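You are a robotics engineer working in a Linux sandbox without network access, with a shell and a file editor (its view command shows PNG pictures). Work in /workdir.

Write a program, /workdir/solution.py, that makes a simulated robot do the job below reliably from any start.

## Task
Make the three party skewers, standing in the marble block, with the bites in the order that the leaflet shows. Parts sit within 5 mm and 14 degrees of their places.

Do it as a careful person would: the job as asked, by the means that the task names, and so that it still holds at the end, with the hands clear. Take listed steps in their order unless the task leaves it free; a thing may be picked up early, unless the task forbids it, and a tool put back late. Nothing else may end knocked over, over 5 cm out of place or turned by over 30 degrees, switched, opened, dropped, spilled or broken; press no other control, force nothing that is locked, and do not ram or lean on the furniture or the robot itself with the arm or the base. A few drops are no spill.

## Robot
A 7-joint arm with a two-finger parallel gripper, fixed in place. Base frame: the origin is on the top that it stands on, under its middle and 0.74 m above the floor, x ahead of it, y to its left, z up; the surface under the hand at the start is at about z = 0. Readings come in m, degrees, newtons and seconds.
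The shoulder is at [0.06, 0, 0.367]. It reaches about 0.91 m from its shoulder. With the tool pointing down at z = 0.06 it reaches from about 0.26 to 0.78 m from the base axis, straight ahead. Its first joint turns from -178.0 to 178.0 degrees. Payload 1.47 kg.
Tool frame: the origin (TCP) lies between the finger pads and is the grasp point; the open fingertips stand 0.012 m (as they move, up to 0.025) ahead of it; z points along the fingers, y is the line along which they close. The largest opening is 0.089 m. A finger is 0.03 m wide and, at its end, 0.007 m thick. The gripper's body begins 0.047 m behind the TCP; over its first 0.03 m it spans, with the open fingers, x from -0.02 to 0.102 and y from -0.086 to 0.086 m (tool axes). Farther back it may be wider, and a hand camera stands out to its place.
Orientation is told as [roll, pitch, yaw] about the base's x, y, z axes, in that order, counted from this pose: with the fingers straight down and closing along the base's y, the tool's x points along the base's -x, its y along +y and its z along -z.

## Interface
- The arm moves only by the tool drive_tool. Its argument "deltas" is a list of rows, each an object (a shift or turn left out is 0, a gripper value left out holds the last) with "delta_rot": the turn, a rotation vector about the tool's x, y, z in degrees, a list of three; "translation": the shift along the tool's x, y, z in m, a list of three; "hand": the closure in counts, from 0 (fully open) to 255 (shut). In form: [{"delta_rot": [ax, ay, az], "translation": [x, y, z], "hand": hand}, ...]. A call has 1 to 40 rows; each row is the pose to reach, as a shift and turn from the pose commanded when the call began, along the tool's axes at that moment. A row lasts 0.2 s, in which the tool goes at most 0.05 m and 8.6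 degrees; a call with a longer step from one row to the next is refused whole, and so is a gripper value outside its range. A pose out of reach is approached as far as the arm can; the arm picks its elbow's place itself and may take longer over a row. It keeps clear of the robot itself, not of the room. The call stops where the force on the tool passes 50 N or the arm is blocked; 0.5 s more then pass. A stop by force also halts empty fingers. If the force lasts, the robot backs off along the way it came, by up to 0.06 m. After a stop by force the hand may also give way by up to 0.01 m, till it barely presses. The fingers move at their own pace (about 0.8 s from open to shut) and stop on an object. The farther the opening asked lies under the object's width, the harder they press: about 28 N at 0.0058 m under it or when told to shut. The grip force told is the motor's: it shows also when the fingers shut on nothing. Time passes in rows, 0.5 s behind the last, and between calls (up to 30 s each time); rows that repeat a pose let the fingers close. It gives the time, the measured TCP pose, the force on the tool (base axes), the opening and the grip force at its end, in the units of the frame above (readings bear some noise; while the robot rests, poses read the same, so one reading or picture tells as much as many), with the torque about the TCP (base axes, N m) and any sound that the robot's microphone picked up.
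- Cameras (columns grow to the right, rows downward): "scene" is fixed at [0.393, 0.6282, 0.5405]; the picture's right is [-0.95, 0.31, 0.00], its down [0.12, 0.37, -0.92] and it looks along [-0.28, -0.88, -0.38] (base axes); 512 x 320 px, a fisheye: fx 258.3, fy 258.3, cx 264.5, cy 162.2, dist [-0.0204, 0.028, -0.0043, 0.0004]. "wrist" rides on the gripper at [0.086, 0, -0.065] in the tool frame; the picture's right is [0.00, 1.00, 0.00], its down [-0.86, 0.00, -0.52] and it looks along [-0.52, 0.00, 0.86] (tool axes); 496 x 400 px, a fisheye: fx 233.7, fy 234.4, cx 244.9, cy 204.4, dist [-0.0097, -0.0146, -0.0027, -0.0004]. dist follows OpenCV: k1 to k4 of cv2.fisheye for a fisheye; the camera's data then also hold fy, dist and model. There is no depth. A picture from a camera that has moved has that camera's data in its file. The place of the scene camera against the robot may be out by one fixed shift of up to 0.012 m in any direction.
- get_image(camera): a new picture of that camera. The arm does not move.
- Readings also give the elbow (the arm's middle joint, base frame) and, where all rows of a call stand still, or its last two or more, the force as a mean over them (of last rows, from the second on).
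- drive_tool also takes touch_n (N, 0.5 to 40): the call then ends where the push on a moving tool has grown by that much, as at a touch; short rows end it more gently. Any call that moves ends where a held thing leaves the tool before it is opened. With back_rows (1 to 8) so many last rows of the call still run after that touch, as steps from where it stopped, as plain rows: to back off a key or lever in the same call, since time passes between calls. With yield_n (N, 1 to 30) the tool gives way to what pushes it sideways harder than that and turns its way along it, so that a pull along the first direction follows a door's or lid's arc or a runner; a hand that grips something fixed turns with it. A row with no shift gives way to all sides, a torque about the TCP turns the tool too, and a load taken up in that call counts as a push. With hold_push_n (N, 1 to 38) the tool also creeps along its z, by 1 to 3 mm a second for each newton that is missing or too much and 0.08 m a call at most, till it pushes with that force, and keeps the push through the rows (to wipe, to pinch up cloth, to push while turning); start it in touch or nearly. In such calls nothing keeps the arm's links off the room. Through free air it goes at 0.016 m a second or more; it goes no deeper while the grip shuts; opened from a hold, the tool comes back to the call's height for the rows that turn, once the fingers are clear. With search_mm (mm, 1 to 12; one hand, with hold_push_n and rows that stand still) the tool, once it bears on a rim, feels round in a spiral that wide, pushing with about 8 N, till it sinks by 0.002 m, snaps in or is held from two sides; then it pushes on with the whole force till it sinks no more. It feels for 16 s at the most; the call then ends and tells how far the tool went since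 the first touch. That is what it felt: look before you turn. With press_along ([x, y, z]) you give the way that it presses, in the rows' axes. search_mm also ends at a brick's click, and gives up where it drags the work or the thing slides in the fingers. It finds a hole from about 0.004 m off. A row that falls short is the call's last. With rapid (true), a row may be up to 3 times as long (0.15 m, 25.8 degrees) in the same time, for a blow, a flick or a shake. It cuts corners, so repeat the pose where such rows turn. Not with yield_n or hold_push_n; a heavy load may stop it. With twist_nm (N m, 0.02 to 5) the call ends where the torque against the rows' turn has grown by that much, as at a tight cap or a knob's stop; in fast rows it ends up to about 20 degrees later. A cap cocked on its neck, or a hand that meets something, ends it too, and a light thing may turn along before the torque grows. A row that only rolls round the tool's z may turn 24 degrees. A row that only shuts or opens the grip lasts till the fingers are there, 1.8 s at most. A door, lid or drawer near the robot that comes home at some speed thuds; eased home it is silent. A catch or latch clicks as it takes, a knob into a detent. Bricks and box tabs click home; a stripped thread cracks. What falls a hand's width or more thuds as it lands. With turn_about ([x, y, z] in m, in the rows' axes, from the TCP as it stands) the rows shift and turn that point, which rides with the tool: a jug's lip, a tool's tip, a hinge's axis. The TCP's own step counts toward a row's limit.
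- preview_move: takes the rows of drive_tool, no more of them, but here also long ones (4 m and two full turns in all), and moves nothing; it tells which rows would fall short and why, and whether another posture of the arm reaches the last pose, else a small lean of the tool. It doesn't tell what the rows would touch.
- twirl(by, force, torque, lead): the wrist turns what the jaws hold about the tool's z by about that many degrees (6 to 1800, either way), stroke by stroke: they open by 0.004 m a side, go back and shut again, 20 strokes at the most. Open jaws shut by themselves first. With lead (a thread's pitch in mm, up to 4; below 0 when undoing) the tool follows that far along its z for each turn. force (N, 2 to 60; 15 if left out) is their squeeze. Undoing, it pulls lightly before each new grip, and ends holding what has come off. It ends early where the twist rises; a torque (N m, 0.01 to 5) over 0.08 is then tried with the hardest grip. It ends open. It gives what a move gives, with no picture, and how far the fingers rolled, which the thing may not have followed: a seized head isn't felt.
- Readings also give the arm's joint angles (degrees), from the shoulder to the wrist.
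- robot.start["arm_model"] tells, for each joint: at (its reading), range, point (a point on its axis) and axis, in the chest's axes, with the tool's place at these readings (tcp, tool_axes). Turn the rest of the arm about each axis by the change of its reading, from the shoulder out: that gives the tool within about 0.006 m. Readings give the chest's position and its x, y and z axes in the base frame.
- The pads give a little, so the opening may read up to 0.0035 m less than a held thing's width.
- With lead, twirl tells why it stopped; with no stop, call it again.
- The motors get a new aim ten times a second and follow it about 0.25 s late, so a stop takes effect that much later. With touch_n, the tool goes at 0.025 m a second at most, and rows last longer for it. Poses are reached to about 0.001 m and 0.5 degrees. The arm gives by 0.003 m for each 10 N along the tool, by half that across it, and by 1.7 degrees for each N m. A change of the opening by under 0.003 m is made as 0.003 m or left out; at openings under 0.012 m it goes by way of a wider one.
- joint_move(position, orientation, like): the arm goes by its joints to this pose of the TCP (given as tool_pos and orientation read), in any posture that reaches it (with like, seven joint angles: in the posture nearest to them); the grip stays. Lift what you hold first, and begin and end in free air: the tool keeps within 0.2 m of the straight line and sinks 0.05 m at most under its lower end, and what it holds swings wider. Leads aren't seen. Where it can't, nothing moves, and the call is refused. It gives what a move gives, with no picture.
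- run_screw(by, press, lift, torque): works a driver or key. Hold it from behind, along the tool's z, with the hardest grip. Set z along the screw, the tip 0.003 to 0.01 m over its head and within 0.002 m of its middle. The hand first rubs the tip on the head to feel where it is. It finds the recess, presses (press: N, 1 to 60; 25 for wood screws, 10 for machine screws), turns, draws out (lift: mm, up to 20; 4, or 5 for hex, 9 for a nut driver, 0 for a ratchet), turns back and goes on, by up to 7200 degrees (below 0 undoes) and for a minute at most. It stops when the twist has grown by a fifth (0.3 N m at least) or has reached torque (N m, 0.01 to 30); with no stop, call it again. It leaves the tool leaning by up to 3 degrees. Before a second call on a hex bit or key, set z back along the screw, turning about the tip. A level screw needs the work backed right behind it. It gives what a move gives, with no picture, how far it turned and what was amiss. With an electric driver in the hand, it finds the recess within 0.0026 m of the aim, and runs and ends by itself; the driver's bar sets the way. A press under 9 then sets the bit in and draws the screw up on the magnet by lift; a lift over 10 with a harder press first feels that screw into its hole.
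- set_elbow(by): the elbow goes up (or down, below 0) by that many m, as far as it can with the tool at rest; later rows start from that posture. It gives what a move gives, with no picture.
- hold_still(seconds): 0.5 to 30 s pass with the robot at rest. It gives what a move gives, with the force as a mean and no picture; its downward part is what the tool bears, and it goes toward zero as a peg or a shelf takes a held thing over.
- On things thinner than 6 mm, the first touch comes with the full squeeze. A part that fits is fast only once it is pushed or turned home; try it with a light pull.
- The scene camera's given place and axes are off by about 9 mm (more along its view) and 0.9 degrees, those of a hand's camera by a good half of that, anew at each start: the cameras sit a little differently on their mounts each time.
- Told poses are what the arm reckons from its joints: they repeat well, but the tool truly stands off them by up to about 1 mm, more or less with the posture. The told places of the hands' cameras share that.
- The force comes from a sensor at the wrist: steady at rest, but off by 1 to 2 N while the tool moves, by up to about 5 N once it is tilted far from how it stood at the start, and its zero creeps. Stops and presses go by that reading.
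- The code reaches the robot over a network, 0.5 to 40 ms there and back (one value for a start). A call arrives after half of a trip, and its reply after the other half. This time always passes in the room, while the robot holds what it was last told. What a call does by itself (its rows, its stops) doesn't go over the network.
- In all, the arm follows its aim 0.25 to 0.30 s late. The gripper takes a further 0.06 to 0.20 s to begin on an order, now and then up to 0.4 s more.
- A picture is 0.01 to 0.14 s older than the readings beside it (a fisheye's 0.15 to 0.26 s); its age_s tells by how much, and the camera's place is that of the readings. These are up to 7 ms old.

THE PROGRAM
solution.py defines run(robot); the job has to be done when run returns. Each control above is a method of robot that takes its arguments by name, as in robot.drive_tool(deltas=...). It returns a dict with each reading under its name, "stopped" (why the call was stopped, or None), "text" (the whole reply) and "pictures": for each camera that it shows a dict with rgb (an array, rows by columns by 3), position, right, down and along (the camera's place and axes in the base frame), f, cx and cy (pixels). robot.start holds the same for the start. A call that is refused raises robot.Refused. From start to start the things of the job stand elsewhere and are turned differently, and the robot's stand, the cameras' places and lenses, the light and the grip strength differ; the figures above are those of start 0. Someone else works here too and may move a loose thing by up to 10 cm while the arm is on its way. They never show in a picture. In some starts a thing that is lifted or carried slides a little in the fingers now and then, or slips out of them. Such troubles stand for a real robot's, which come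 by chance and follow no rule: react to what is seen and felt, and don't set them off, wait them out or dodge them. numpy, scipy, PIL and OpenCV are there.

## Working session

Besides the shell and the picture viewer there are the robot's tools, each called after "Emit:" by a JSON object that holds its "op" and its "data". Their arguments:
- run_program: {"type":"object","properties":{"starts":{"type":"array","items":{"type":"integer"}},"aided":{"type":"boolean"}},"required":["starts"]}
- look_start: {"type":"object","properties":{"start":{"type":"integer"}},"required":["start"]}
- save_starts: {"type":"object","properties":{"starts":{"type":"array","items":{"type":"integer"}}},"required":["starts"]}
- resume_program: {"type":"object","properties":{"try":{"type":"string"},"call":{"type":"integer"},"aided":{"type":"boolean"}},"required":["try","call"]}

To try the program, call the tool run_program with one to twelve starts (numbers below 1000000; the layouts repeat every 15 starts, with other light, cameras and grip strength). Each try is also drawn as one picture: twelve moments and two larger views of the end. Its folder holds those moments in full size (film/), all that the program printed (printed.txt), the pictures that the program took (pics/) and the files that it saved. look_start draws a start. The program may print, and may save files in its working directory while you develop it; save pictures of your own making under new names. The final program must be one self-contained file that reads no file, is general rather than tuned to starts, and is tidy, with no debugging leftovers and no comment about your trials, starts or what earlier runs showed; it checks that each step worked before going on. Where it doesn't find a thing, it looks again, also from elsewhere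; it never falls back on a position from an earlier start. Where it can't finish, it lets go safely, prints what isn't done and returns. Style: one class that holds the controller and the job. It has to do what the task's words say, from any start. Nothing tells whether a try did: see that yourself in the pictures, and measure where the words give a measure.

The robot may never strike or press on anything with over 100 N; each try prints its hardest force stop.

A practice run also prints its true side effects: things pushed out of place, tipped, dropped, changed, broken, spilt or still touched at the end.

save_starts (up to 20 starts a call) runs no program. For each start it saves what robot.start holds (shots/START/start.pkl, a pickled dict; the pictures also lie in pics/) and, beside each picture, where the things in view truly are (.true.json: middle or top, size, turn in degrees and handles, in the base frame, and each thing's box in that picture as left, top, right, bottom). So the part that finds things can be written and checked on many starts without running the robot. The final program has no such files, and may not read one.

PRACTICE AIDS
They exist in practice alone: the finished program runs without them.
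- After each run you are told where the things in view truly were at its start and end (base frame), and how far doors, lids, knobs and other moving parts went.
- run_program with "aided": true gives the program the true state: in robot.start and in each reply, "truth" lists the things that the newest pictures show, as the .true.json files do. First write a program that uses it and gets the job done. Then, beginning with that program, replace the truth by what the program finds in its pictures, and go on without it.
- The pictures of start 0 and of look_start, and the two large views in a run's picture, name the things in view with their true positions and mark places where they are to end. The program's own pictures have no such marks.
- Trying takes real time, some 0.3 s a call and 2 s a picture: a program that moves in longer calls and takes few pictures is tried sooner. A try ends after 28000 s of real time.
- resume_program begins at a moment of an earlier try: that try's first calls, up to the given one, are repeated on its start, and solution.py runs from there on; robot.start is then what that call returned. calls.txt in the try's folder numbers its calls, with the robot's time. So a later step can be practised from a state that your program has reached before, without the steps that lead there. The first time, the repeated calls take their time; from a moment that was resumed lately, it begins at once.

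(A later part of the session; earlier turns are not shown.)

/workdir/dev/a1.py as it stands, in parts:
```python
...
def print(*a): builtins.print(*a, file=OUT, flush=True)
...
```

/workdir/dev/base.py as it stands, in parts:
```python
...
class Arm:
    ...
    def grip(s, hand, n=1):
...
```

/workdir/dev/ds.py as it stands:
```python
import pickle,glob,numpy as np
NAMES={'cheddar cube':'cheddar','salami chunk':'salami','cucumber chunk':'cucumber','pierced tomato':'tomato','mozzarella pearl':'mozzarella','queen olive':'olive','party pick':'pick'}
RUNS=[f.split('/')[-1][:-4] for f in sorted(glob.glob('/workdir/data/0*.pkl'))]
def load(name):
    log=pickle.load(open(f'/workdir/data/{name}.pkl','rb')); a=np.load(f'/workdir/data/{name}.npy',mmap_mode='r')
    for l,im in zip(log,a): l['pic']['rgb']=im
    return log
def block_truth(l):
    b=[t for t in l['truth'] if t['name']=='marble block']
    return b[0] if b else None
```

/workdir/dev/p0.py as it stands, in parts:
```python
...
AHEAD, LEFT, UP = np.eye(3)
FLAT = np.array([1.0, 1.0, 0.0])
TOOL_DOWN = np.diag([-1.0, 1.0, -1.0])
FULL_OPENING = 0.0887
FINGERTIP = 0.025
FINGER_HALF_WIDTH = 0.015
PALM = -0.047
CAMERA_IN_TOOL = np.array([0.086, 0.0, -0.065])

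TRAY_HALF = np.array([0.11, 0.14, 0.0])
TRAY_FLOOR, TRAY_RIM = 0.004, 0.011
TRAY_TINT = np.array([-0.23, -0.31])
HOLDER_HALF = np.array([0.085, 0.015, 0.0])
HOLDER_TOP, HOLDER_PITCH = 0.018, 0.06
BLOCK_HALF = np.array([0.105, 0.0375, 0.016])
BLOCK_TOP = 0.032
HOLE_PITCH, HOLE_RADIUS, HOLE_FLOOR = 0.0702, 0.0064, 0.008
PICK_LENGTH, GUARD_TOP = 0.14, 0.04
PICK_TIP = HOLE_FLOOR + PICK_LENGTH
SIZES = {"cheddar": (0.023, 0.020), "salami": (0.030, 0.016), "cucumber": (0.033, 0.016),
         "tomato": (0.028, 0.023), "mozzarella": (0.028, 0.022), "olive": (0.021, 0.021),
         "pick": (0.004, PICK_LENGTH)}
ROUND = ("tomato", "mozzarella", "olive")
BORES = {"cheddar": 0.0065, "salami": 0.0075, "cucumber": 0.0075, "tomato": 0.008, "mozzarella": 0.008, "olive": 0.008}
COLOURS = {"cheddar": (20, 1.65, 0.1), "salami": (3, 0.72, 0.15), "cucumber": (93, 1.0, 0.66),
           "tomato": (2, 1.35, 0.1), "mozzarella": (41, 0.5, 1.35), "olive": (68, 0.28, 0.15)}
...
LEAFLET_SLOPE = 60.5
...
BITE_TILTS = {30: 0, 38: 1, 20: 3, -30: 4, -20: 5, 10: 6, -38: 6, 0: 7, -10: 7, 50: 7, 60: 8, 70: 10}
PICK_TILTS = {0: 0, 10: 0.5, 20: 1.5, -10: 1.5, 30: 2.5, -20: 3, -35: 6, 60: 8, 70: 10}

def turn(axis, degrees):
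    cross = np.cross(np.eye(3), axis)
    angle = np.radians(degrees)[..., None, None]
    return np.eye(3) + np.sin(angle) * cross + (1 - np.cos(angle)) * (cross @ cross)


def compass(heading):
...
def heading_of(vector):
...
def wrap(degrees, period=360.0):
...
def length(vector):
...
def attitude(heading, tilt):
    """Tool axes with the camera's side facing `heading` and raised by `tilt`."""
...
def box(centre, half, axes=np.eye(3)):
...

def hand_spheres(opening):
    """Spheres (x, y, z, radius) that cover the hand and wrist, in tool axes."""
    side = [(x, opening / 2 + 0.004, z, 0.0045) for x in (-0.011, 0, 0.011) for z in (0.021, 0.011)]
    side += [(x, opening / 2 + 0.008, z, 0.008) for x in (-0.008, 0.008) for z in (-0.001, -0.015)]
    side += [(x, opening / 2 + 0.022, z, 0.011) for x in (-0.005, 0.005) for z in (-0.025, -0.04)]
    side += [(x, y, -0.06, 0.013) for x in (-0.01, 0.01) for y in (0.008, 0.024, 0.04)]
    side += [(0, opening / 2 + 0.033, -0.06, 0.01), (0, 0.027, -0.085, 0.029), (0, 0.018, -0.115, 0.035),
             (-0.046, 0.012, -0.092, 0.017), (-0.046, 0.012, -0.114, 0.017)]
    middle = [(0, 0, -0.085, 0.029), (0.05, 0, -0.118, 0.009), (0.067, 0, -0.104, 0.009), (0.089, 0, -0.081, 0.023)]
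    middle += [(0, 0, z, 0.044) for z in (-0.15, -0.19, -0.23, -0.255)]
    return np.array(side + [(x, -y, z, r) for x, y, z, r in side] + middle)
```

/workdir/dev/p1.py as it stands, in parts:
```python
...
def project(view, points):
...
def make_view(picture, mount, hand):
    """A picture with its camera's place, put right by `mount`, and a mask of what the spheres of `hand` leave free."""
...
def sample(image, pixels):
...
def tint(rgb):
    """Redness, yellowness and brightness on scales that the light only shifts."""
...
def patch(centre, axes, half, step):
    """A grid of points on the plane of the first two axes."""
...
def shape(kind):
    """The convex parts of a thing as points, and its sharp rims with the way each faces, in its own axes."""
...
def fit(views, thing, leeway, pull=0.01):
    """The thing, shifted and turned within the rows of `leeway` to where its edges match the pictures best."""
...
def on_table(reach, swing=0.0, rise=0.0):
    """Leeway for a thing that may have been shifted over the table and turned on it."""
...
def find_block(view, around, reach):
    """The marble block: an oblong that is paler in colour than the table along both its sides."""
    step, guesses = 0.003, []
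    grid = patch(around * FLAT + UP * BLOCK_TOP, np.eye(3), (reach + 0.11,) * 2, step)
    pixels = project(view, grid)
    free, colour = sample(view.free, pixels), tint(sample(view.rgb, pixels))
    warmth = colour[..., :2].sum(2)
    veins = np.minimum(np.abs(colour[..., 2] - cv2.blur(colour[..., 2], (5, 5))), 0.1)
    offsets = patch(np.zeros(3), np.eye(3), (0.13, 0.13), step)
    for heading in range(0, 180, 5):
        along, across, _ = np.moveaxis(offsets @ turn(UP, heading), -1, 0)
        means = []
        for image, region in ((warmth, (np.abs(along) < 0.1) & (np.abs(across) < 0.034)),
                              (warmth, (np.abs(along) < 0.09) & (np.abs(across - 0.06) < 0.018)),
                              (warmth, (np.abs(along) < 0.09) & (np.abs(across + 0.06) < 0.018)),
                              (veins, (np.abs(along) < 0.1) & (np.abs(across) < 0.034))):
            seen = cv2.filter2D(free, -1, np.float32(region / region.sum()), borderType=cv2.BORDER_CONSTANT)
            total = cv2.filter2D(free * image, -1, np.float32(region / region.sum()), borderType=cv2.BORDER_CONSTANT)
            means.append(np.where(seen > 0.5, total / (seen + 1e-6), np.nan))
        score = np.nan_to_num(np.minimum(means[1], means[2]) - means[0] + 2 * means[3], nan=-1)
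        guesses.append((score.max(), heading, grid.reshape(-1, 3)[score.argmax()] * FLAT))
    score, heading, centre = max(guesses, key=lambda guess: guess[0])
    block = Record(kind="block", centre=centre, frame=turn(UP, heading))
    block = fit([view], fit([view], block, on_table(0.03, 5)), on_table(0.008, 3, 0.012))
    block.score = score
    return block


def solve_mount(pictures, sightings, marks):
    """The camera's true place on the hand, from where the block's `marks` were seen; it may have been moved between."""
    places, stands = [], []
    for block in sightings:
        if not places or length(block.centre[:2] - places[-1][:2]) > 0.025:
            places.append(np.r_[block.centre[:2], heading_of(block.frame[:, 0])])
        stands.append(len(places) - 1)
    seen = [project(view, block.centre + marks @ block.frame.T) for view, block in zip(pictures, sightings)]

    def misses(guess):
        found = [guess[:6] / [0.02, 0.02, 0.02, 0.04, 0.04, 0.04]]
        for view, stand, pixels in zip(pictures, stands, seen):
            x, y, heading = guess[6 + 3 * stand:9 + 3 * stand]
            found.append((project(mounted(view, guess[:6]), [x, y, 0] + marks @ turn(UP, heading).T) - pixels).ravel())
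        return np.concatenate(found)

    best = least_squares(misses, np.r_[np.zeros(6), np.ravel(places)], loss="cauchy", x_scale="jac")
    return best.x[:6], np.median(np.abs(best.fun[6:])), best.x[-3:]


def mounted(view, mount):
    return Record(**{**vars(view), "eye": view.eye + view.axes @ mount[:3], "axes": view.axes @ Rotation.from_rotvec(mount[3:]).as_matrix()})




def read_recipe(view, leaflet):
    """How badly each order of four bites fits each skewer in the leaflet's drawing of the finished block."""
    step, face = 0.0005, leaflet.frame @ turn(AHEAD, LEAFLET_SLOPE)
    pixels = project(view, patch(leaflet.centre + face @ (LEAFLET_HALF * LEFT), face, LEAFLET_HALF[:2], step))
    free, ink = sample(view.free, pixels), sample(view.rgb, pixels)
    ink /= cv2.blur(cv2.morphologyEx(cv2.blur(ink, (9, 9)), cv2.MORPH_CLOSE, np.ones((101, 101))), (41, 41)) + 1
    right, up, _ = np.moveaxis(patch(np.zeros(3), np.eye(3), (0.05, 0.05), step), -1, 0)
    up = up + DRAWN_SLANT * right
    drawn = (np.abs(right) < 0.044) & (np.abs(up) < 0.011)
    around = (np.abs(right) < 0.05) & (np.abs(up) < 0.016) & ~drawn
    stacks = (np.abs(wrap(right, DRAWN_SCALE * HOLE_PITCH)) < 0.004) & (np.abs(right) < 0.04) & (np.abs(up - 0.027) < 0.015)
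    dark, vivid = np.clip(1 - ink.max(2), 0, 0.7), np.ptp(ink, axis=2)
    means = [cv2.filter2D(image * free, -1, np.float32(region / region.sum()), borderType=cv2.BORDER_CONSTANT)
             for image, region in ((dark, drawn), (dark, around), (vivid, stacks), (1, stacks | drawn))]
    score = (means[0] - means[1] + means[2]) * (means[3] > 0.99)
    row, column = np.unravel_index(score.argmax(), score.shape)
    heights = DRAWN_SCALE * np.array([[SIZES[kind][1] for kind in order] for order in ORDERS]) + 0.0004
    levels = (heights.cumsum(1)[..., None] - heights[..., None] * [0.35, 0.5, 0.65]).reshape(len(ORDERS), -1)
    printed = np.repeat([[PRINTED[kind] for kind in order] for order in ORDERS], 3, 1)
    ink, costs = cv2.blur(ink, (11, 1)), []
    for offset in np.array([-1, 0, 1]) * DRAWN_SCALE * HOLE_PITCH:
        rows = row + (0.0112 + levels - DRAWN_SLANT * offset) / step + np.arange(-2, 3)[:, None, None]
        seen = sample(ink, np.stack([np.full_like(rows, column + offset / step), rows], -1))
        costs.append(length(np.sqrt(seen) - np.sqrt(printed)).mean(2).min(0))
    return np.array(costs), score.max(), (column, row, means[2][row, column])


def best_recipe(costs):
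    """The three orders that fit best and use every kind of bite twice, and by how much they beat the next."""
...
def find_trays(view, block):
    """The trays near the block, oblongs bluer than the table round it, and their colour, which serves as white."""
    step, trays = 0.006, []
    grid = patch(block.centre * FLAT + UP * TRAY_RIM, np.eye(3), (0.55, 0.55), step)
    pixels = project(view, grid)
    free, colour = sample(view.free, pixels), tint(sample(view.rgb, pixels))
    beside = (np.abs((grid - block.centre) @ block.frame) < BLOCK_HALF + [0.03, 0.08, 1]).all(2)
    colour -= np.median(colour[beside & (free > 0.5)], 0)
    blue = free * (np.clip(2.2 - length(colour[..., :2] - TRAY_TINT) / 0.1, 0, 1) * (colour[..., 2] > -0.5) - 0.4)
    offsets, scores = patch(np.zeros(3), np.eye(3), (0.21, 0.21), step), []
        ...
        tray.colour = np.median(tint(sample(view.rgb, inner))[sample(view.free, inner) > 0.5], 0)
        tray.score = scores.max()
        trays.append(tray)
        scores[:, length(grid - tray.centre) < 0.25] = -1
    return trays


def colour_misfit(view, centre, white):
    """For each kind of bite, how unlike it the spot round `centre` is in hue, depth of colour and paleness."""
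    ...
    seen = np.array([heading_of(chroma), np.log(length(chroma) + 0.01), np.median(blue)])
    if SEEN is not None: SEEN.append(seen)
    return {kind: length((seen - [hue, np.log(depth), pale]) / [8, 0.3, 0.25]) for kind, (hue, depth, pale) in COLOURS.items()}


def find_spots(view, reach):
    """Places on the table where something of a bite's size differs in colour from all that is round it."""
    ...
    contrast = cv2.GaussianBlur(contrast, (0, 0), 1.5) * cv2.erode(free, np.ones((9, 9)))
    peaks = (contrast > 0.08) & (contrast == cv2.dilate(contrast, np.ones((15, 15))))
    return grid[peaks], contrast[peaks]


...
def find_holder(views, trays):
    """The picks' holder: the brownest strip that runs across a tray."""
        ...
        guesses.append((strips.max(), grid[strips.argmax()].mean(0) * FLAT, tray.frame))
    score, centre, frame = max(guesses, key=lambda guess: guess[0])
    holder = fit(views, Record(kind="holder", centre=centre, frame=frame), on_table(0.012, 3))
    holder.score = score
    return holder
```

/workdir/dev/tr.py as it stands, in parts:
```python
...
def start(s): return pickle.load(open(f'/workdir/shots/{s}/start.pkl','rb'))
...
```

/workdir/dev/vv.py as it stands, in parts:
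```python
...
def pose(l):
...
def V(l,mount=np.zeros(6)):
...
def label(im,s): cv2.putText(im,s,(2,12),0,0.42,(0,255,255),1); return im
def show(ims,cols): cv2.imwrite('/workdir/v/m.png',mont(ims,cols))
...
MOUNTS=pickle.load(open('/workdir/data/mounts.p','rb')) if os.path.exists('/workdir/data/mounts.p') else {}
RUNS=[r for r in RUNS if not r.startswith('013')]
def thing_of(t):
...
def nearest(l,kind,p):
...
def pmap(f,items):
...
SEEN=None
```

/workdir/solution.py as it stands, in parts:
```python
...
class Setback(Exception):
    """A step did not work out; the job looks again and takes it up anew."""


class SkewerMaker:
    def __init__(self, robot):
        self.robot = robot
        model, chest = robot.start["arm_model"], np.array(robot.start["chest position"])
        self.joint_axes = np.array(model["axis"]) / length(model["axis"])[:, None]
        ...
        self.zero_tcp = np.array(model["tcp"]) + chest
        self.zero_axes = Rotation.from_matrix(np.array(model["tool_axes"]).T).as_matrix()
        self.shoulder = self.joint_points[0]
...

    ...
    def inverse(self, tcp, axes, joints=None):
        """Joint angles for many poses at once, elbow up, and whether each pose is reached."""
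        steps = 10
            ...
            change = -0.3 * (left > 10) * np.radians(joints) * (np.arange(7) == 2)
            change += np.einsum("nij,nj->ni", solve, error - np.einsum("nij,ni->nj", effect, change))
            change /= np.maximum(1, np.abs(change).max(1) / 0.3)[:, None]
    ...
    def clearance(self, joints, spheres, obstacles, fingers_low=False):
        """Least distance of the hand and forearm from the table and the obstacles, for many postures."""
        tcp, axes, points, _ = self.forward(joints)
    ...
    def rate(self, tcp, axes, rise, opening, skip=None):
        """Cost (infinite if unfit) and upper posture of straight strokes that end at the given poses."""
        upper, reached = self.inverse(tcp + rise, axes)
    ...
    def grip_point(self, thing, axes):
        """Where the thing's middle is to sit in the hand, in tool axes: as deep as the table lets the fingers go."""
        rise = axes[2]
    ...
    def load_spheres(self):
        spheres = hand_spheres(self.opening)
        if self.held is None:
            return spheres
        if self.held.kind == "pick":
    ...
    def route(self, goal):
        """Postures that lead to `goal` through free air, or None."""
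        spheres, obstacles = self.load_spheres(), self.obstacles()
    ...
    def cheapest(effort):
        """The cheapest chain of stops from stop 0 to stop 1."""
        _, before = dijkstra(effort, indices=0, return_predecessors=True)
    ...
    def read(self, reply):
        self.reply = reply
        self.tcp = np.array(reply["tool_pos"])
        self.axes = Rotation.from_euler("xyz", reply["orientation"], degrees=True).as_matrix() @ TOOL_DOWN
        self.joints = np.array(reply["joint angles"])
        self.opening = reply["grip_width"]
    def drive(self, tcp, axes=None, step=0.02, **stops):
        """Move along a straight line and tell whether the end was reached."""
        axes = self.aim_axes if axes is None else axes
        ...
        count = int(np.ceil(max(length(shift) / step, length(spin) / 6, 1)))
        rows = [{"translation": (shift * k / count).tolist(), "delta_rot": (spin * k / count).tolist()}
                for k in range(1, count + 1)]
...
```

View /workdir/v/m.png

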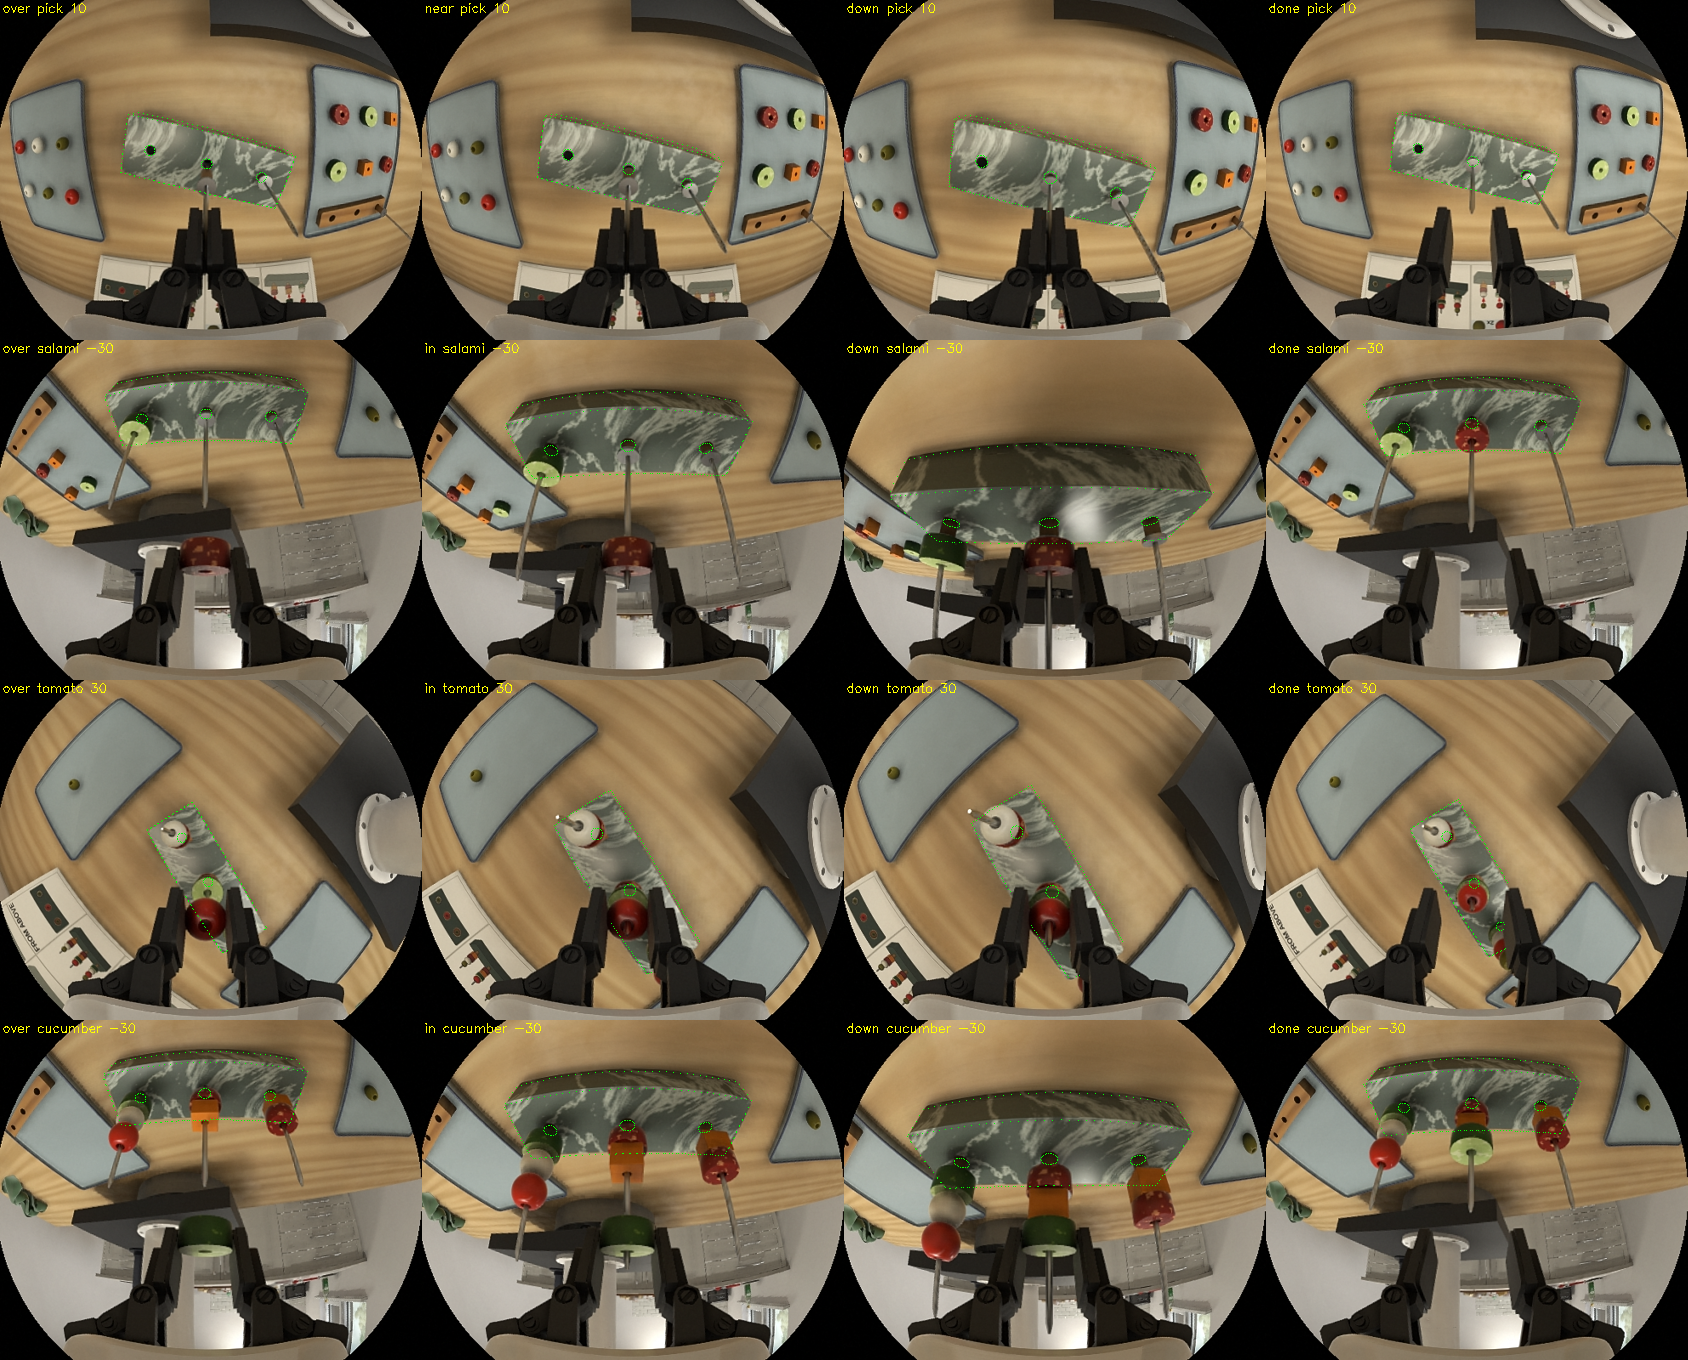

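```bash
cd /workdir/dev; cat > t_chk.py <<'EOF'
from vv import *
import vv
TR=pickle.load(open('/workdir/data/trays.p','rb'))
RECIPE=[['cucumber','mozzarella','tomato','olive'],['salami','cheddar','cucumber','tomato'],['cheddar','salami','mozzarella','olive']]
def job(r):
    log=load(r); out=[]; white=np.mean([t.colour for t in TR[r]],0); B=None
    for i,l in enumerate(log):
        if block_truth(l): 
            b=thing_of(block_truth(l))
            if b.frame[:,0]@(TR[r][1].centre-TR[r][0].centre)<0: b.frame=b.frame@turn(UP,180)
        if i==0 or l['tag'] not in('over','in','down','done','end','lift'): continue
        v=V(l,MOUNTS[r]); p,R=pose(l); y=R[:,1]; x=np.cross(y,UP); tilt=l.get('tilt',0); cls='pick' if l.get('kind')=='pick' else '+' if tilt>0 else '-'
        if l['tag']!='lift':
            f=fit([v],b,on_table(0.006,2)); e=f.centre-b.centre
            out.append(('block',l['tag'],cls,f.support,e@x*1000,e@y*1000,wrap(heading_of(f.frame[:,0])-heading_of(b.frame[:,0])),r,i))
        if l['tag'] in('over','in','down','lift'):
            c=p+R@l['grip']; t=nearest(l,l['kind'],c)
            if t and length(t['centre']-c)<0.02:
                g=Record(kind=l['kind'],centre=c,frame=turn(UP,heading_of(y)))
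                f=fit([v],g,[[0,0,0.009,0,0,0],[*(y*0.001),0,0,0]]); e=f.centre-t['centre']
                out.append(('held',l['tag'],cls,f.support,e@x*1000,e@y*1000,e[2]*1000,r,i))
        if l['tag'] in('done','end'):
            for slot,st in enumerate(l['skewers']):
                if st is None: 
                    c=b.centre+b.frame[:,0]*HOLE_PITCH*(slot-1)+UP*0.078; f=fit([v],Record(kind='pick',centre=c,frame=np.eye(3)),on_table(0.003))
                    out.append(('nopick',l['tag'],cls,f.support,0,0,0,r,i)); continue
                foot=b.centre+b.frame[:,0]*HOLE_PITCH*(slot-1)
                if not st:
                    f=fit([v],Record(kind='pick',centre=foot+UP*0.078,frame=np.eye(3)),on_table(0.003)); out.append(('pick'+('*' if slot==l.get('slot') else ''),l['tag'],cls,f.support,0,0,0,r,i))
                for n,name in((len(st)-1,'seated'),(len(st),'absent')):
                    if not 0<=n<4: continue
                    if name=='seated' and l['tag']=='done' and slot!=l['slot']: continue
                    k=RECIPE[slot][n]; z=0.048+sum(SIZES[q][1] for q in RECIPE[slot][:n])+SIZES[k][1]/2
                    f=fit([v],Record(kind=k,centre=foot+UP*z,frame=b.frame),on_table(0.003,20*(k=='cheddar'),0.002))
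                    vv.SEEN=[]; colour_misfit(v,f.centre+UP*SIZES[k][1]*0.4,white); s=vv.SEEN[0]
                    out.append((name,l['tag'],cls,f.support,abs(wrap(s[0]-COLOURS[k][0])),s[1]-np.log(COLOURS[k][1]),s[2]-COLOURS[k][2],r,i,k))
    return out
if __name__=='__main__':
    O=sum(pmap(job,RUNS),[]); pickle.dump(O,open('/workdir/data/chk.p','wb'))
    for key in sorted({o[:3] for o in O}):
        a=np.array([o[3:7] for o in O if o[:3]==key]); print(*key,len(a),'sup',np.percentile(a[:,0],[0,5,50,95,100]),'mean',a[:,1:].mean(0),'sd',a[:,1:].std(0),'max',abs(a[:,1:]).max(0))
EOF
python t_chk.py
```

```text
absent done + 319 sup [0.09 0.13 0.29 0.65 0.71] mean [42.86  0.24  0.28] sd [23.23  0.92  0.91] max [92.08  2.16  4.57]
absent done - 157 sup [0.05 0.07 0.12 0.26 0.33] mean [34.34 -0.5   0.13] sd [27.13  1.16  0.55] max [154.85   3.52   1.62]
absent done pick 111 sup [0.08 0.14 0.19 0.28 0.32] mean [41.02 -1.6   0.4 ] sd [12.52  0.42  0.46] max [69.69  2.23  1.49]
absent end - 1 sup [0.1 0.1 0.1 0.1 0.1] mean [36.71 -0.33  0.36] sd [0. 0. 0.] max [36.71  0.33  0.36]
block done + 130 sup [0.38 0.42 0.48 0.52 0.54] mean [-0.2   0.12  0.07] sd [0.85 1.02 0.49] max [2.34 5.85 1.2 ]
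block done - 56 sup [0.42 0.45 0.49 0.55 0.57] mean [-0.69 -0.51  0.12] sd [0.94 0.86 0.47] max [3.08 2.83 0.95]
block done pick 56 sup [0.46 0.47 0.54 0.59 0.6 ] mean [-0.45 -0.15  0.16] sd [0.92 0.91 0.48] max [3.03 2.4  1.09]
block down + 130 sup [0.35 0.37 0.43 0.49 0.51] mean [0.22 0.21 0.13] sd [0.87 0.84 0.48] max [3.13 2.91 1.06]
block down - 56 sup [0.44 0.46 0.5  0.54 0.55] mean [-0.57 -0.33  0.07] sd [0.95 0.69 0.56] max [3.28 1.69 1.15]
block down pick 56 sup [0.47 0.5  0.56 0.62 0.64] mean [-0.24 -0.16  0.17] sd [0.91 0.82 0.5 ] max [2.67 1.94 1.19]
block end - 14 sup [0.42 0.43 0.47 0.52 0.52] mean [-0.26 -0.23  0.11] sd [1.08 0.86 0.49] max [2.44 1.55 0.81]
block in + 130 sup [0.34 0.36 0.42 0.47 0.5 ] mean [0.04 0.12 0.1 ] sd [0.93 1.21 0.47] max [2.96 6.83 1.28]
block in - 56 sup [0.44 0.45 0.51 0.59 0.63] mean [-0.67 -0.4   0.14] sd [0.97 0.77 0.49] max [3.05 2.57 1.12]
block over + 132 sup [0.33 0.36 0.43 0.48 0.53] mean [-0.25  0.32  0.1 ] sd [1.14 1.43 0.52] max [3.01 5.77 1.3 ]
block over - 56 sup [0.44 0.46 0.51 0.57 0.6 ] mean [-0.91 -0.3   0.19] sd [1.27 1.18 0.44] max [4.38 3.44 1.06]
block over pick 57 sup [0.5  0.52 0.57 0.62 0.62] mean [-0.38 -0.35  0.16] sd [1.26 1.11 0.48] max [3.11 3.24 1.13]
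held down + 130 sup [0.32 0.39 0.53 0.63 0.66] mean [0.02 0.1  0.6 ] sd [0.6  0.75 2.35] max [2.19 2.   8.11]
held down - 56 sup [0.25 0.39 0.56 0.69 0.77] mean [-0.4  -0.22 -0.09] sd [1.07 0.72 0.71] max [6.92 1.52 2.79]
held down pick 56 sup [0.22 0.26 0.36 0.43 0.47] mean [-0.07 -0.11  0.82] sd [0.47 0.69 1.64] max [1.34 1.45 4.89]
held in + 130 sup [0.43 0.5  0.63 0.72 0.74] mean [0.   0.09 0.63] sd [0.55 0.82 2.04] max [1.74 1.95 6.09]
held in - 56 sup [0.38 0.48 0.59 0.69 0.77] mean [-0.33 -0.22 -0.15] sd [1.02 0.68 0.53] max [6.69 1.51 1.75]
held lift + 134 sup [0.4  0.48 0.64 0.76 0.82] mean [0.03 0.1  0.53] sd [0.56 0.77 2.02] max [1.79 1.91 6.1 ]
held lift - 60 sup [0.46 0.54 0.72 0.81 0.84] mean [-0.21 -0.26  0.05] sd [1.09 0.58 0.51] max [7.39 1.91 1.51]
held lift pick 56 sup [0.25 0.31 0.42 0.53 0.56] mean [-0.06 -0.16  0.09] sd [0.49 0.76 1.75] max [1.2  1.64 5.41]
held over + 130 sup [0.44 0.49 0.62 0.73 0.77] mean [0.02 0.1  0.74] sd [0.53 0.77 1.97] max [2.22 1.89 6.02]
held over - 56 sup [0.41 0.47 0.69 0.76 0.79] mean [-0.34 -0.2  -0.03] sd [1.12 0.68 0.58] max [7.71 1.6  3.3 ]
held over pick 56 sup [0.29 0.35 0.41 0.47 0.53] mean [-0.14 -0.1   0.66] sd [0.59 0.72 1.81] max [2.13 1.8  5.06]
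nopick done pick 57 sup [0.09 0.1  0.13 0.22 0.26] mean [0. 0. 0.] sd [0. 0. 0.] max [0. 0. 0.]
pick done + 33 sup [0.36 0.39 0.51 0.59 0.6 ] mean [0. 0. 0.] sd [0. 0. 0.] max [0. 0. 0.]
pick done - 21 sup [0.38 0.42 0.5  0.59 0.6 ] mean [0. 0. 0.] sd [0. 0. 0.] max [0. 0. 0.]
pick done pick 55 sup [0.42 0.44 0.51 0.57 0.59] mean [0. 0. 0.] sd [0. 0. 0.] max [0. 0. 0.]
pick* done pick 56 sup [0.37 0.37 0.46 0.53 0.55] mean [0. 0. 0.] sd [0. 0. 0.] max [0. 0. 0.]
seated done + 130 sup [0.35 0.63 0.71 0.77 0.8 ] mean [2.7  0.3  0.08] sd [8.02 0.23 0.25] max [90.7   0.81  1.  ]
seated done - 56 sup [0.19 0.52 0.62 0.73 0.78] mean [ 3.68  0.09 -0.08] sd [9.88 0.45 0.14] max [73.06  0.89  0.44]
seated end - 42 sup [0.36 0.62 0.7  0.77 0.78] mean [ 4.11  0.64 -0.03] sd [13.69  0.66  0.17] max [91.08  2.92  0.67]
```

```bash
cd /workdir/dev; cat > t_chk2.py <<'EOF'
from vv import *
O=pickle.load(open('/workdir/data/chk.p','rb'))
for o in O:
    if o[0]=='held' and o[1] in('lift','over','down') and abs(o[4])>1.7: print(o[1:3],np.array(o[3:7]),o[7:])
ims=[]
for o in sorted([o for o in O if o[0]=='seated' and (o[3]<0.5 or o[4]>15)],key=lambda o:o[3]):
    print(o[1:3],np.array(o[3:7]),o[7:]); l=load(o[7])[o[8]]; ims.append(label(np.uint8(l['pic']['rgb'][40:340,98:398,::-1]).copy(),'%s %s'%(o[7][4:],o[9])))
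show(ims[:12],6)
EOF
python t_chk2.py
```

```text
('lift', '-') [ 0.51 -7.39 -0.12  1.48] ('012_start31', 74)
('over', '-') [ 0.58 -7.71 -0.97  3.3 ] ('012_start31', 75)
('down', '-') [ 0.45 -6.92  0.48  2.79] ('012_start31', 77)
('down', '-') [ 0.25 -2.1  -0.5  -1.16] ('017_start108', 64)
('lift', '+') [ 0.77  1.79 -0.69 -2.85] ('017_start112', 117)
('over', 'pick') [ 0.35 -2.13 -1.41  2.68] ('017_start118', 30)
('over', '+') [ 0.49 -2.22 -0.92  2.89] ('017_start118', 70)
('down', '+') [ 0.4  -2.19 -1.16  2.19] ('017_start118', 72)
('over', '-') [ 0.58 -1.72 -0.28  0.27] ('017_start119', 94)
('down', '-') [ 0.48 -1.97 -0.64  0.2 ] ('017_start119', 96)
('done', '-') [ 0.19 73.06 -0.55  0.44] ('017_start109', 92, 'cheddar')
('done', '+') [ 0.35 90.7   0.29 -0.6 ] ('017_start109', 116, 'cucumber')
('end', '-') [ 0.36 91.08  0.48 -0.62] ('017_start109', 125, 'cucumber')
('done', '-') [ 0.5   0.25  0.76 -0.03] ('017_start110', 49, 'salami')
('done', '-') [ 0.68 18.38 -0.39 -0.08] ('017_start108', 113, 'olive')
```

View /workdir/v/m.png

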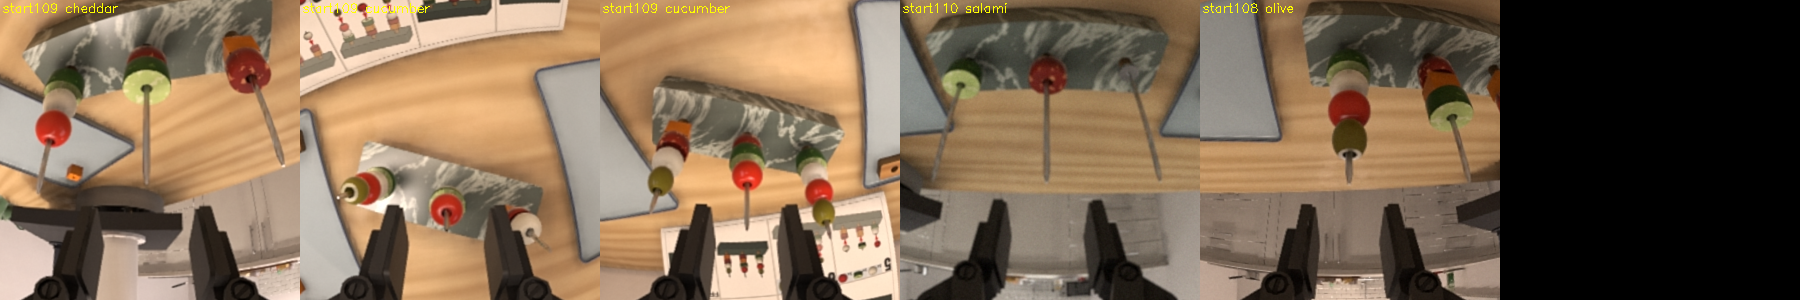

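```bash
cd /workdir/dev; python - <<'EOF'
from vv import *
r='012_start31'; log=load(r); ims=[]
for i in range(70,79):
    l=log[i]; p,R=pose(l); t=nearest(l,l['kind'],p); print(i,l['tag'],l['kind'],l['last']['clock'],t['centre'],t['tilt'],R.T@(t['centre']-p)*1000,l.get('grip'),l['last']['grip_width'],l['last']['gripper_force'])
EOF
grep -n -A12 "MOVED\|SLID" ../runs/012_start31/*.txt | cut -c1-220 | head -30
```

```text
70 search cheddar 230.9 [0.348, 0.073, 0.014] 0 [-114.67    7.08  160.67] None 0.0804 0.0
71 pre cheddar 236.6 [0.348, 0.073, 0.014] 0 [ 7.4  -0.28 80.73] None 0.0367 0.0
72 at cheddar 239.2 [0.348, 0.073, 0.014] 0 [ 6.67 -0.7  33.7 ] None 0.0367 0.1
73 grip cheddar 241.3 [0.349, 0.072, 0.014] 0 [ 6.09  0.19 34.66] [0.01 0.   0.02] 0.0228 5.7
74 lift cheddar 243.1 [0.351, 0.102, 0.066] 0 [ 6.12  0.39 34.29] [0.01 0.   0.02] 0.0228 6.0
75 over cheddar 246.0 [0.268, -0.134, 0.171] 0 [ 6.27  0.37 35.09] [0.01 0.   0.02] 0.0228 5.6
76 in cheddar 249.6 [0.277, -0.136, 0.129] 0 [ 6.71 -0.03 33.79] [0.01 0.   0.02] 0.0228 6.1
77 down cheddar 252.5 [0.277, -0.135, 0.074] 0 [ 6.81 -0.48 34.43] [0.01 0.   0.02] 0.0228 5.7
78 done cheddar 255.3 [0.277, -0.135, 0.074] 0 [ 47.61  -0.69 104.5 ] [0.01 0.   0.02] 0.0355 0.0
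../runs/012_start31/printed.txt:98:   SLID
../runs/012_start31/printed.txt-99-   pick [ 0.  0. 78.] 0
../runs/012_start31/printed.txt-100-   in t 249.6 true-believed world [1.1 0.1 0.9] tool [ 0.4 -0.4 -1.3] tilt 0 yaw -16.0 w 0.0228 6.1 z 0.129
../runs/012_start31/printed.txt-101-   down t 252.5 true-believed world [1.  0.6 0.3] tool [ 0.5 -0.9 -0.7] tilt 0 yaw -16.0 w 0.0228 5.7 z 0.074
../runs/012_start31/printed.txt-102-   done (array([ 1.,  1., 74.]), 0, 0)
../runs/012_start31/printed.txt-103-salami 2 [0.284 0.191 0.012] tilt 30 cost 6.0 J [  21.   17.    2.  143.   30.   45. -159.]
../runs/012_start31/printed.txt-104-   J err [-2.5 -0.1  2.4  0.1 -1.3 -0.4  1.2] pos err [-0.3 -0.1  0.3]
../runs/012_start31/printed.txt-105-   J [  19.   26.    9.  145.   36.   34. -162.] pos err [-0.5 -0.  -0.4]
../runs/012_start31/printed.txt-106-   GRIP salami 0.0284 0.0288 0.7 0.9
../runs/012_start31/printed.txt-107-   GRIP salami 0.0276 0.0288 3.5 3.0
../runs/012_start31/printed.txt-108-   grip t 269.8 true-believed world [0.5 0.  0.4] tool [-0.2  0.2 -0.5] tilt 0 yaw -86.0 w 0.0288 3.0 z 0.012
../runs/012_start31/printed.txt-109-   lift t 271.5 true-believed world [-0.1  0.2  0.1] tool [0.2 0.2 0. ] tilt 0 yaw -86.0 w 0.0288 3.3 z 0.064
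../runs/012_start31/printed.txt-110-   over t 274.9 true-believed world [-0.5 -0.3  1.1] tool [ 0.1  0.  -1.3] tilt 0 yaw 148.0 w 0.0288 2.9 z 0.184
```

```bash
cd /workdir; grep -n -B6 -A3 "SETBACK" runs/017_start110/out.txt | cut -c1-260 | head -50; grep -n -i -B3 -A2 "refus" runs/017_start110/calls.txt | cut -c1-330 | head -30
```

```text
58-cheddar 2 [0.305 0.113 0.014] tilt 30 cost 5.8 J [   4.   14.    2.  148.   31.   44. -161.]
59-   J err [-2.1  0.2  2.1 -0.1 -0.9 -0.2  0.9] pos err [ 0.1 -0.2 -0.1]
60-   J [   2.   24.    9.  149.   38.   33. -165.] pos err [-0.1  0.4 -0.2]
61-   GRIP cheddar 0.0205 (2.1, 0.0228, 7.1) 0.0228 7.6
62-   grip t 171.6 true-believed world [-1.2  0.6  0.3] tool [ 1.2 -0.3  0.4] tilt 0 yaw -41.0 w 0.0228 7.6 z 0.014
63-   lift t 173.3 true-believed world [-0.7  1.1 -0. ] tool [1.1 0.4 0.7] tilt 0 yaw -41.0 w 0.0228 7.6 z 0.066
64:  SETBACK a move was refused: it found no way there; nothing moved
65-   [{'name': 'cheddar cube', 'centre': [0.2, 0.093, 0.014], 'size': [0.023, 0.023, 0.02], 'yaw': -41.0, 'tilt': 0, 'foot_top_z': [0.004, 0.024]}, {'name': 'cheddar cube', 'centre': [0.328, 0.094, 0.18], 'size': [0.023, 0.023, 0.02], 'yaw': -41.0, 'tilt': 0,
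```

```bash
cd /workdir; tail -22 runs/017_start110/calls.txt | cut -c1-420
```

```text
141 153.5 s drive_tool
142 153.5 s get_image
143 157.3 s drive_tool
144 157.3 s get_image
145 158.2 s drive_tool
146 160.2 s drive_tool
147 160.2 s get_image
148 161.3 s drive_tool
149 162.5 s joint_move
150 165.6 s joint_move
151 165.6 s get_image
152 166.8 s drive_tool
153 168.5 s drive_tool
154 168.5 s get_image
155 170.6 s drive_tool
156 171.6 s hold_still
157 171.6 s get_image
158 173.3 s drive_tool
159 173.3 s get_image
160 174.1 s get_image
161 176.0 s drive_tool
162 176.0 s get_image
```

```bash
cd /workdir/dev; mkdir -p old; cp p0.py p1.py p2.py old/; python - <<'EOF'
s=open('p1.py').read()
a=s.index('def solve_mount'); b=s.index('def mounted')
s=s[:a]+'''def solve_mount(views, sightings):
    """The camera's true place on the hand and the block's on the table, and how far each sighting is off them, in pixels."""
    marks = patch(UP * BLOCK_TOP, np.eye(3), (0.09, 0.03), 0.03).reshape(-1, 3)[::2]
    seen = np.array([project(view, block.centre + marks @ block.frame.T) for view, block in zip(views, sightings)])

    def misses(guess):
        points = guess[6:9] * FLAT + marks @ turn(UP, guess[8]).T
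        return np.array([project(mounted(view, guess[:6]), points) for view in views]) - seen

    middling = sightings[len(sightings) // 2]
    guess = np.r_[np.zeros(6), middling.centre[:2], heading_of(middling.frame[:, 0])]
    for scale in (8, 1):
        guess = least_squares(lambda x: np.r_[misses(x).ravel(), x[:3] / 0.02, x[3:6] / 0.04], guess,
                              loss="cauchy", f_scale=scale, x_scale="jac").x
    return guess[:6], Record(kind="block", centre=guess[6:9] * FLAT, frame=turn(UP, guess[8])), length(misses(guess)).mean(1)


'''+s[b:]
s=s.replace("    if SEEN is not None: SEEN.append(seen)\n","")
s=s.replace("    return np.array(costs), score.max(), (column, row, means[2][row, column])","    return np.array(costs) if score.max() > 0.55 else None")
s=s.replace('''    free, colour = sample(view.free, pixels), tint(sample(view.rgb, pixels))
    free *= length(grid''','''    free, colour = sample(view.free, pixels), tint(sample(view.rgb, pixels)) * np.float32([2, 2, 0.8])
    free *= length(grid''').replace("(contrast > 0.08)","(contrast > 0.13)").replace("    return grid[peaks], contrast[peaks]","    return grid[peaks]")
s=s.replace('''    block = fit([view], fit([view], block, on_table(0.03, 5)), on_table(0.008, 3, 0.012))
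    block.score = score
    return block''','''    return fit([view], fit([view], block, on_table(0.03, 5)), on_table(0.008, 3, 0.012))''').replace("    score, heading, centre = max(guesses","    _, heading, centre = max(guesses")
s=s.replace('''        tray.score = scores.max()
        trays.append(tray)
''','''        if scores.max() > 0.35 and tray.support > 0.5:
            trays.append(tray)
''')
s=s.replace('''    score, centre, frame = max(guesses, key=lambda guess: guess[0])
    holder = fit(views, Record(kind="holder", centre=centre, frame=frame), on_table(0.012, 3))
    holder.score = score
    return holder
''','''    _, centre, frame = max(guesses, key=lambda guess: guess[0])
    return fit(views, Record(kind="holder", centre=centre, frame=frame), on_table(0.012, 3))
''')
open('p1.py','w').write(s)

s=open('p0.py').read()
s=s.replace('ROUND = (','''SQUEEZES = {"cheddar": 0.0205, "salami": 0.0267, "cucumber": 0.0292, "tomato": 0.0229, "mozzarella": 0.0227,
            "olive": 0.0169, "pick": 0.0}
ROUND = (''')
s=s.replace('CAMERA_IN_TOOL = np.array([0.086, 0.0, -0.065])\n','''CAMERA_IN_TOOL = np.array([0.086, 0.0, -0.065])
CAMERA_SIGHT = np.array([-0.516, 0.0, 0.857])
SURVEY_HEIGHT = 0.33
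ALL_SIDES = np.arange(0, 360, 30)
''')
s=s.replace('''def hand_spheres''','''def distance_from(boxes, points):
    """How far each point lies outside the nearest box; negative inside."""
    least = np.full(points.shape[:-1], np.inf)
    for centre, half, axes in boxes:
        beyond = np.abs((points - centre) @ axes) - half
        least = np.minimum(least, length(np.maximum(beyond, 0)) + np.minimum(beyond.max(-1), 0))
    return least


def hand_spheres''')
s=s.replace('''

def turn(axis''','''PROBES = [(0, 0), (1, 0), (-1, 0), (0, 1), (0, -1), (1, 1), (-1, -1), (1, -1), (-1, 1), (2, 0), (-2, 0)]
ATTEMPTS = 9


def turn(axis''',1)
open('p0.py','w').write(s)
EOF
cat > p2.py <<'EOF'


class Setback(Exception):
    """A step did not work out; the job looks again and takes it up anew."""


class SkewerMaker:
    def __init__(self, robot):
        self.robot = robot
        model, chest = robot.start["arm_model"], np.array(robot.start["chest position"])
        self.joint_axes = np.array(model["axis"]) / length(model["axis"])[:, None]
        self.joint_points = np.array(model["point"]) + chest
        self.joint_zero, self.joint_range = np.array(model["at"]), np.array(model["range"])
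        self.zero_tcp = np.array(model["tcp"]) + chest
        self.zero_axes = Rotation.from_matrix(np.array(model["tool_axes"]).T).as_matrix()
        self.shoulder = self.joint_points[0]
        self.read(robot.start)
        self.aim, self.aim_axes = self.tcp, self.axes
        self.random, self.attempt = np.random.default_rng(0), 0
        self.mount, self.white, self.recipe = np.zeros(6), None, None
        self.block = self.leaflet = self.holder = self.held = self.last_contact = None
        self.trays, self.loose, self.keep_out = [], [], []
        self.skewers = [[], [], []]

    # The room

    def hole(self, slot):
        return self.block.centre + self.block.frame[:, 0] * HOLE_PITCH * (slot - 1)

    def stack_top(self, slot):
        return HOLE_FLOOR + GUARD_TOP + sum(SIZES[kind][1] for kind in self.skewers[slot][1:])

    def seat(self, kind, slot):
        """Where the middle of the next thing for a slot is to end."""
        return self.hole(slot) + UP * ((HOLE_FLOOR if kind == "pick" else self.stack_top(slot)) + SIZES[kind][1] / 2)

    def floors(self):
        """Boxes whose tops things can lie on, the highest first."""
        parts = [(self.block, BLOCK_HALF, BLOCK_TOP), (self.holder, HOLDER_HALF, HOLDER_TOP)]
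        parts += [(tray, TRAY_HALF, TRAY_FLOOR) for tray in self.trays]
        return [box(part.centre * FLAT, half * FLAT + UP * top, part.frame) for part, half, top in parts if part]

    def fixtures(self):
        """Boxes round the robot's stand, the leaflet, the walls and the shelf."""
        found = [box([0, 0.0345, 0.085], [0.138, 0.173, 0.017]), box([0, 0.02, 0.035], [0.12, 0.14, 0.04]),
                 box([-0.105, 0.167, 0.5], [0.035, 0.035, 0.5]), box(self.shoulder * [1, 1, 0.7], [0.058, 0.058, 0.18])]
        if self.leaflet:
            foot, flat = self.leaflet.centre, self.leaflet.frame
            slope = flat @ turn(AHEAD, LEAFLET_SLOPE)
            found += [box(foot + slope @ [0, 0.15, -0.02], [0.22, 0.165, 0.03], slope),
                      box(foot + flat @ [0, 0.15, 0.1], [0.22, 0.06, 0.1], flat),
                      box(foot + flat @ [0, 1.19, 0], [3, 1, 2], flat),
                      box(foot + flat @ [1.66, 0, 0], [1, 3, 2], flat),
                      box(foot + flat @ [0, 0.85, 1.2], [3, 1, 0.5], flat)]
        return found

    def skewer_boxes(self, skip=None):
        return [box(self.hole(slot), [half, half, top], self.block.frame)
                for slot in range(3) if self.skewers[slot] and slot is not skip
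                for half, top in ((0.004, PICK_TIP), (0.015, self.stack_top(slot)))]

    def obstacles(self, skip=None):
        """Boxes round all that stands in the room but `skip`, a thing or a slot."""
        found = self.fixtures() + self.keep_out + self.skewer_boxes(skip)
        found += [floor for floor in self.floors() if floor[1][2] > TRAY_FLOOR]
        for thing in self.loose:
            if thing is not skip:
                width, height = SIZES[thing.kind]
                found.append(box(thing.centre, np.maximum([width / 2, width / 2, height / 2], 0.004), thing.frame))
        return found

    # Kinematics and planning

    def forward(self, joints):
        axes, shift = np.tile(np.eye(3), (len(joints), 1, 1)), np.zeros((len(joints), 3))
        points, pivots = [], []
        for j in range(7):
            points.append(axes @ self.joint_points[j] + shift)
            pivots.append(axes @ self.joint_axes[j])
            axes = axes @ turn(self.joint_axes[j], joints[:, j] - self.joint_zero[j])
            shift = points[-1] - axes @ self.joint_points[j]
        return axes @ self.zero_tcp + shift, axes @ self.zero_axes, np.stack(points, 1), np.stack(pivots, 1)

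    def inverse(self, tcp, axes, joints=None):
        """Joint angles for many poses at once, elbow up, and whether each pose is reached."""
        steps = 10
        if joints is None:
            bearing = heading_of(tcp - 0.25 * axes[:, :, 2] - self.shoulder)
            joints, steps = np.tile([0.0, 20, 0, 120, 0, 50, 0], (len(tcp), 1)), 24
            joints[:, 0] = bearing
            joints[:, 6] = wrap(bearing - heading_of(axes[:, :, 1]) - 90)
        for left in range(steps, 0, -1):
            now, now_axes, points, pivots = self.forward(joints)
            error = np.c_[tcp - now, 0.1 * np.cross(now_axes, axes, axis=1).sum(2)]
            effect = np.concatenate([np.cross(pivots, now[:, None] - points), 0.2 * pivots], 2)
            solve = effect @ np.linalg.inv(effect.swapaxes(1, 2) @ effect + 2e-5 * np.eye(6))
            change = -0.3 * (left > 10) * np.radians(joints) * (np.arange(7) == 2)
            change += np.einsum("nij,nj->ni", solve, error - np.einsum("nij,ni->nj", effect, change))
            change /= np.maximum(1, np.abs(change).max(1) / 0.3)[:, None]
            joints = np.clip(joints + np.degrees(change), *self.joint_range.T)
        return joints, length(error) < 3e-4

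    def clearance(self, joints, spheres, obstacles, fingers_low=False):
        """Least distance of the hand and forearm from the table and the obstacles, for many postures."""
        tcp, axes, points, _ = self.forward(joints)
        forearm = [points[:, 3] + (points[:, 4] - points[:, 3]) * part for part in (0, 0.35, 0.7, 1)]
        centres = np.concatenate([tcp[:, None] + spheres[:, :3] @ axes.swapaxes(1, 2), np.stack(forearm, 1)], 1)
        radii = np.r_[spheres[:, 3], 0.05, 0.055, 0.055, 0.05]
        over_table = np.where(fingers_low & (radii < 0.012), 1.0, centres[..., 2] - TRAY_RIM)
        return (np.minimum(over_table, distance_from(obstacles, centres)) - radii).min(1)

    def rate(self, tcp, axes, rise, spheres, skip=None):
        """Cost (infinite if unfit) and upper posture of straight strokes that end at the given poses."""
        upper, reached = self.inverse(tcp + rise, axes)
        cost, joints, obstacles = np.where(reached, 0.0, np.inf), upper.copy(), self.obstacles(skip)
        for part in (1, 0.8, 0.6, 0.4, 0.2, 0) if np.any(rise) else (0,):
            alive = np.isfinite(cost)
            if not alive.any():
                break
            joints[alive], reached = self.inverse((tcp + rise * part)[alive], axes[alive], joints[alive])
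            posture = joints[alive]
            margin = np.minimum(posture - self.joint_range[:, 0], self.joint_range[:, 1] - posture).min(1)
            gap = self.clearance(posture, spheres, obstacles, fingers_low=np.any(rise))
            strain = (np.maximum(25 - margin, 0) / 10) ** 2 + (np.maximum(0.025 - gap, 0) / 0.01) ** 2
            strain += (posture[:, 4] / 80) ** 2 + (posture[:, 2] / 20) ** 2 + (np.maximum(55 - posture[:, 3], 0) / 20) ** 2
            possible = reached & (margin > 6) & (posture[:, 3] > 25) & (gap > (0.003 if np.any(rise) else 0.015))
            cost[alive] = np.maximum(cost[alive], np.where(possible, strain, np.inf))
        return cost + max(self.attempt - 1, 0) * self.random.uniform(0, 2, len(cost)), upper

    def grip_point(self, thing, axes):
        """Where the thing's middle is to sit in the hand, in tool axes: as deep as the table lets the fingers go."""
        rise = axes[2]
        if thing.kind == "pick" and thing.frame[2, 2] > 0.7:
            return np.array([0, 0, 0.014]) - axes.T @ thing.frame[:, 2] * 0.042
        across = -0.007 * np.clip(rise[0] / 0.5, -1, 1)
        room = thing.centre[2] - thing.floor - 0.0018 - (FINGER_HALF_WIDTH - abs(across)) * abs(rise[0])
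        return np.array([across, 0, FINGERTIP + room / rise[2]])

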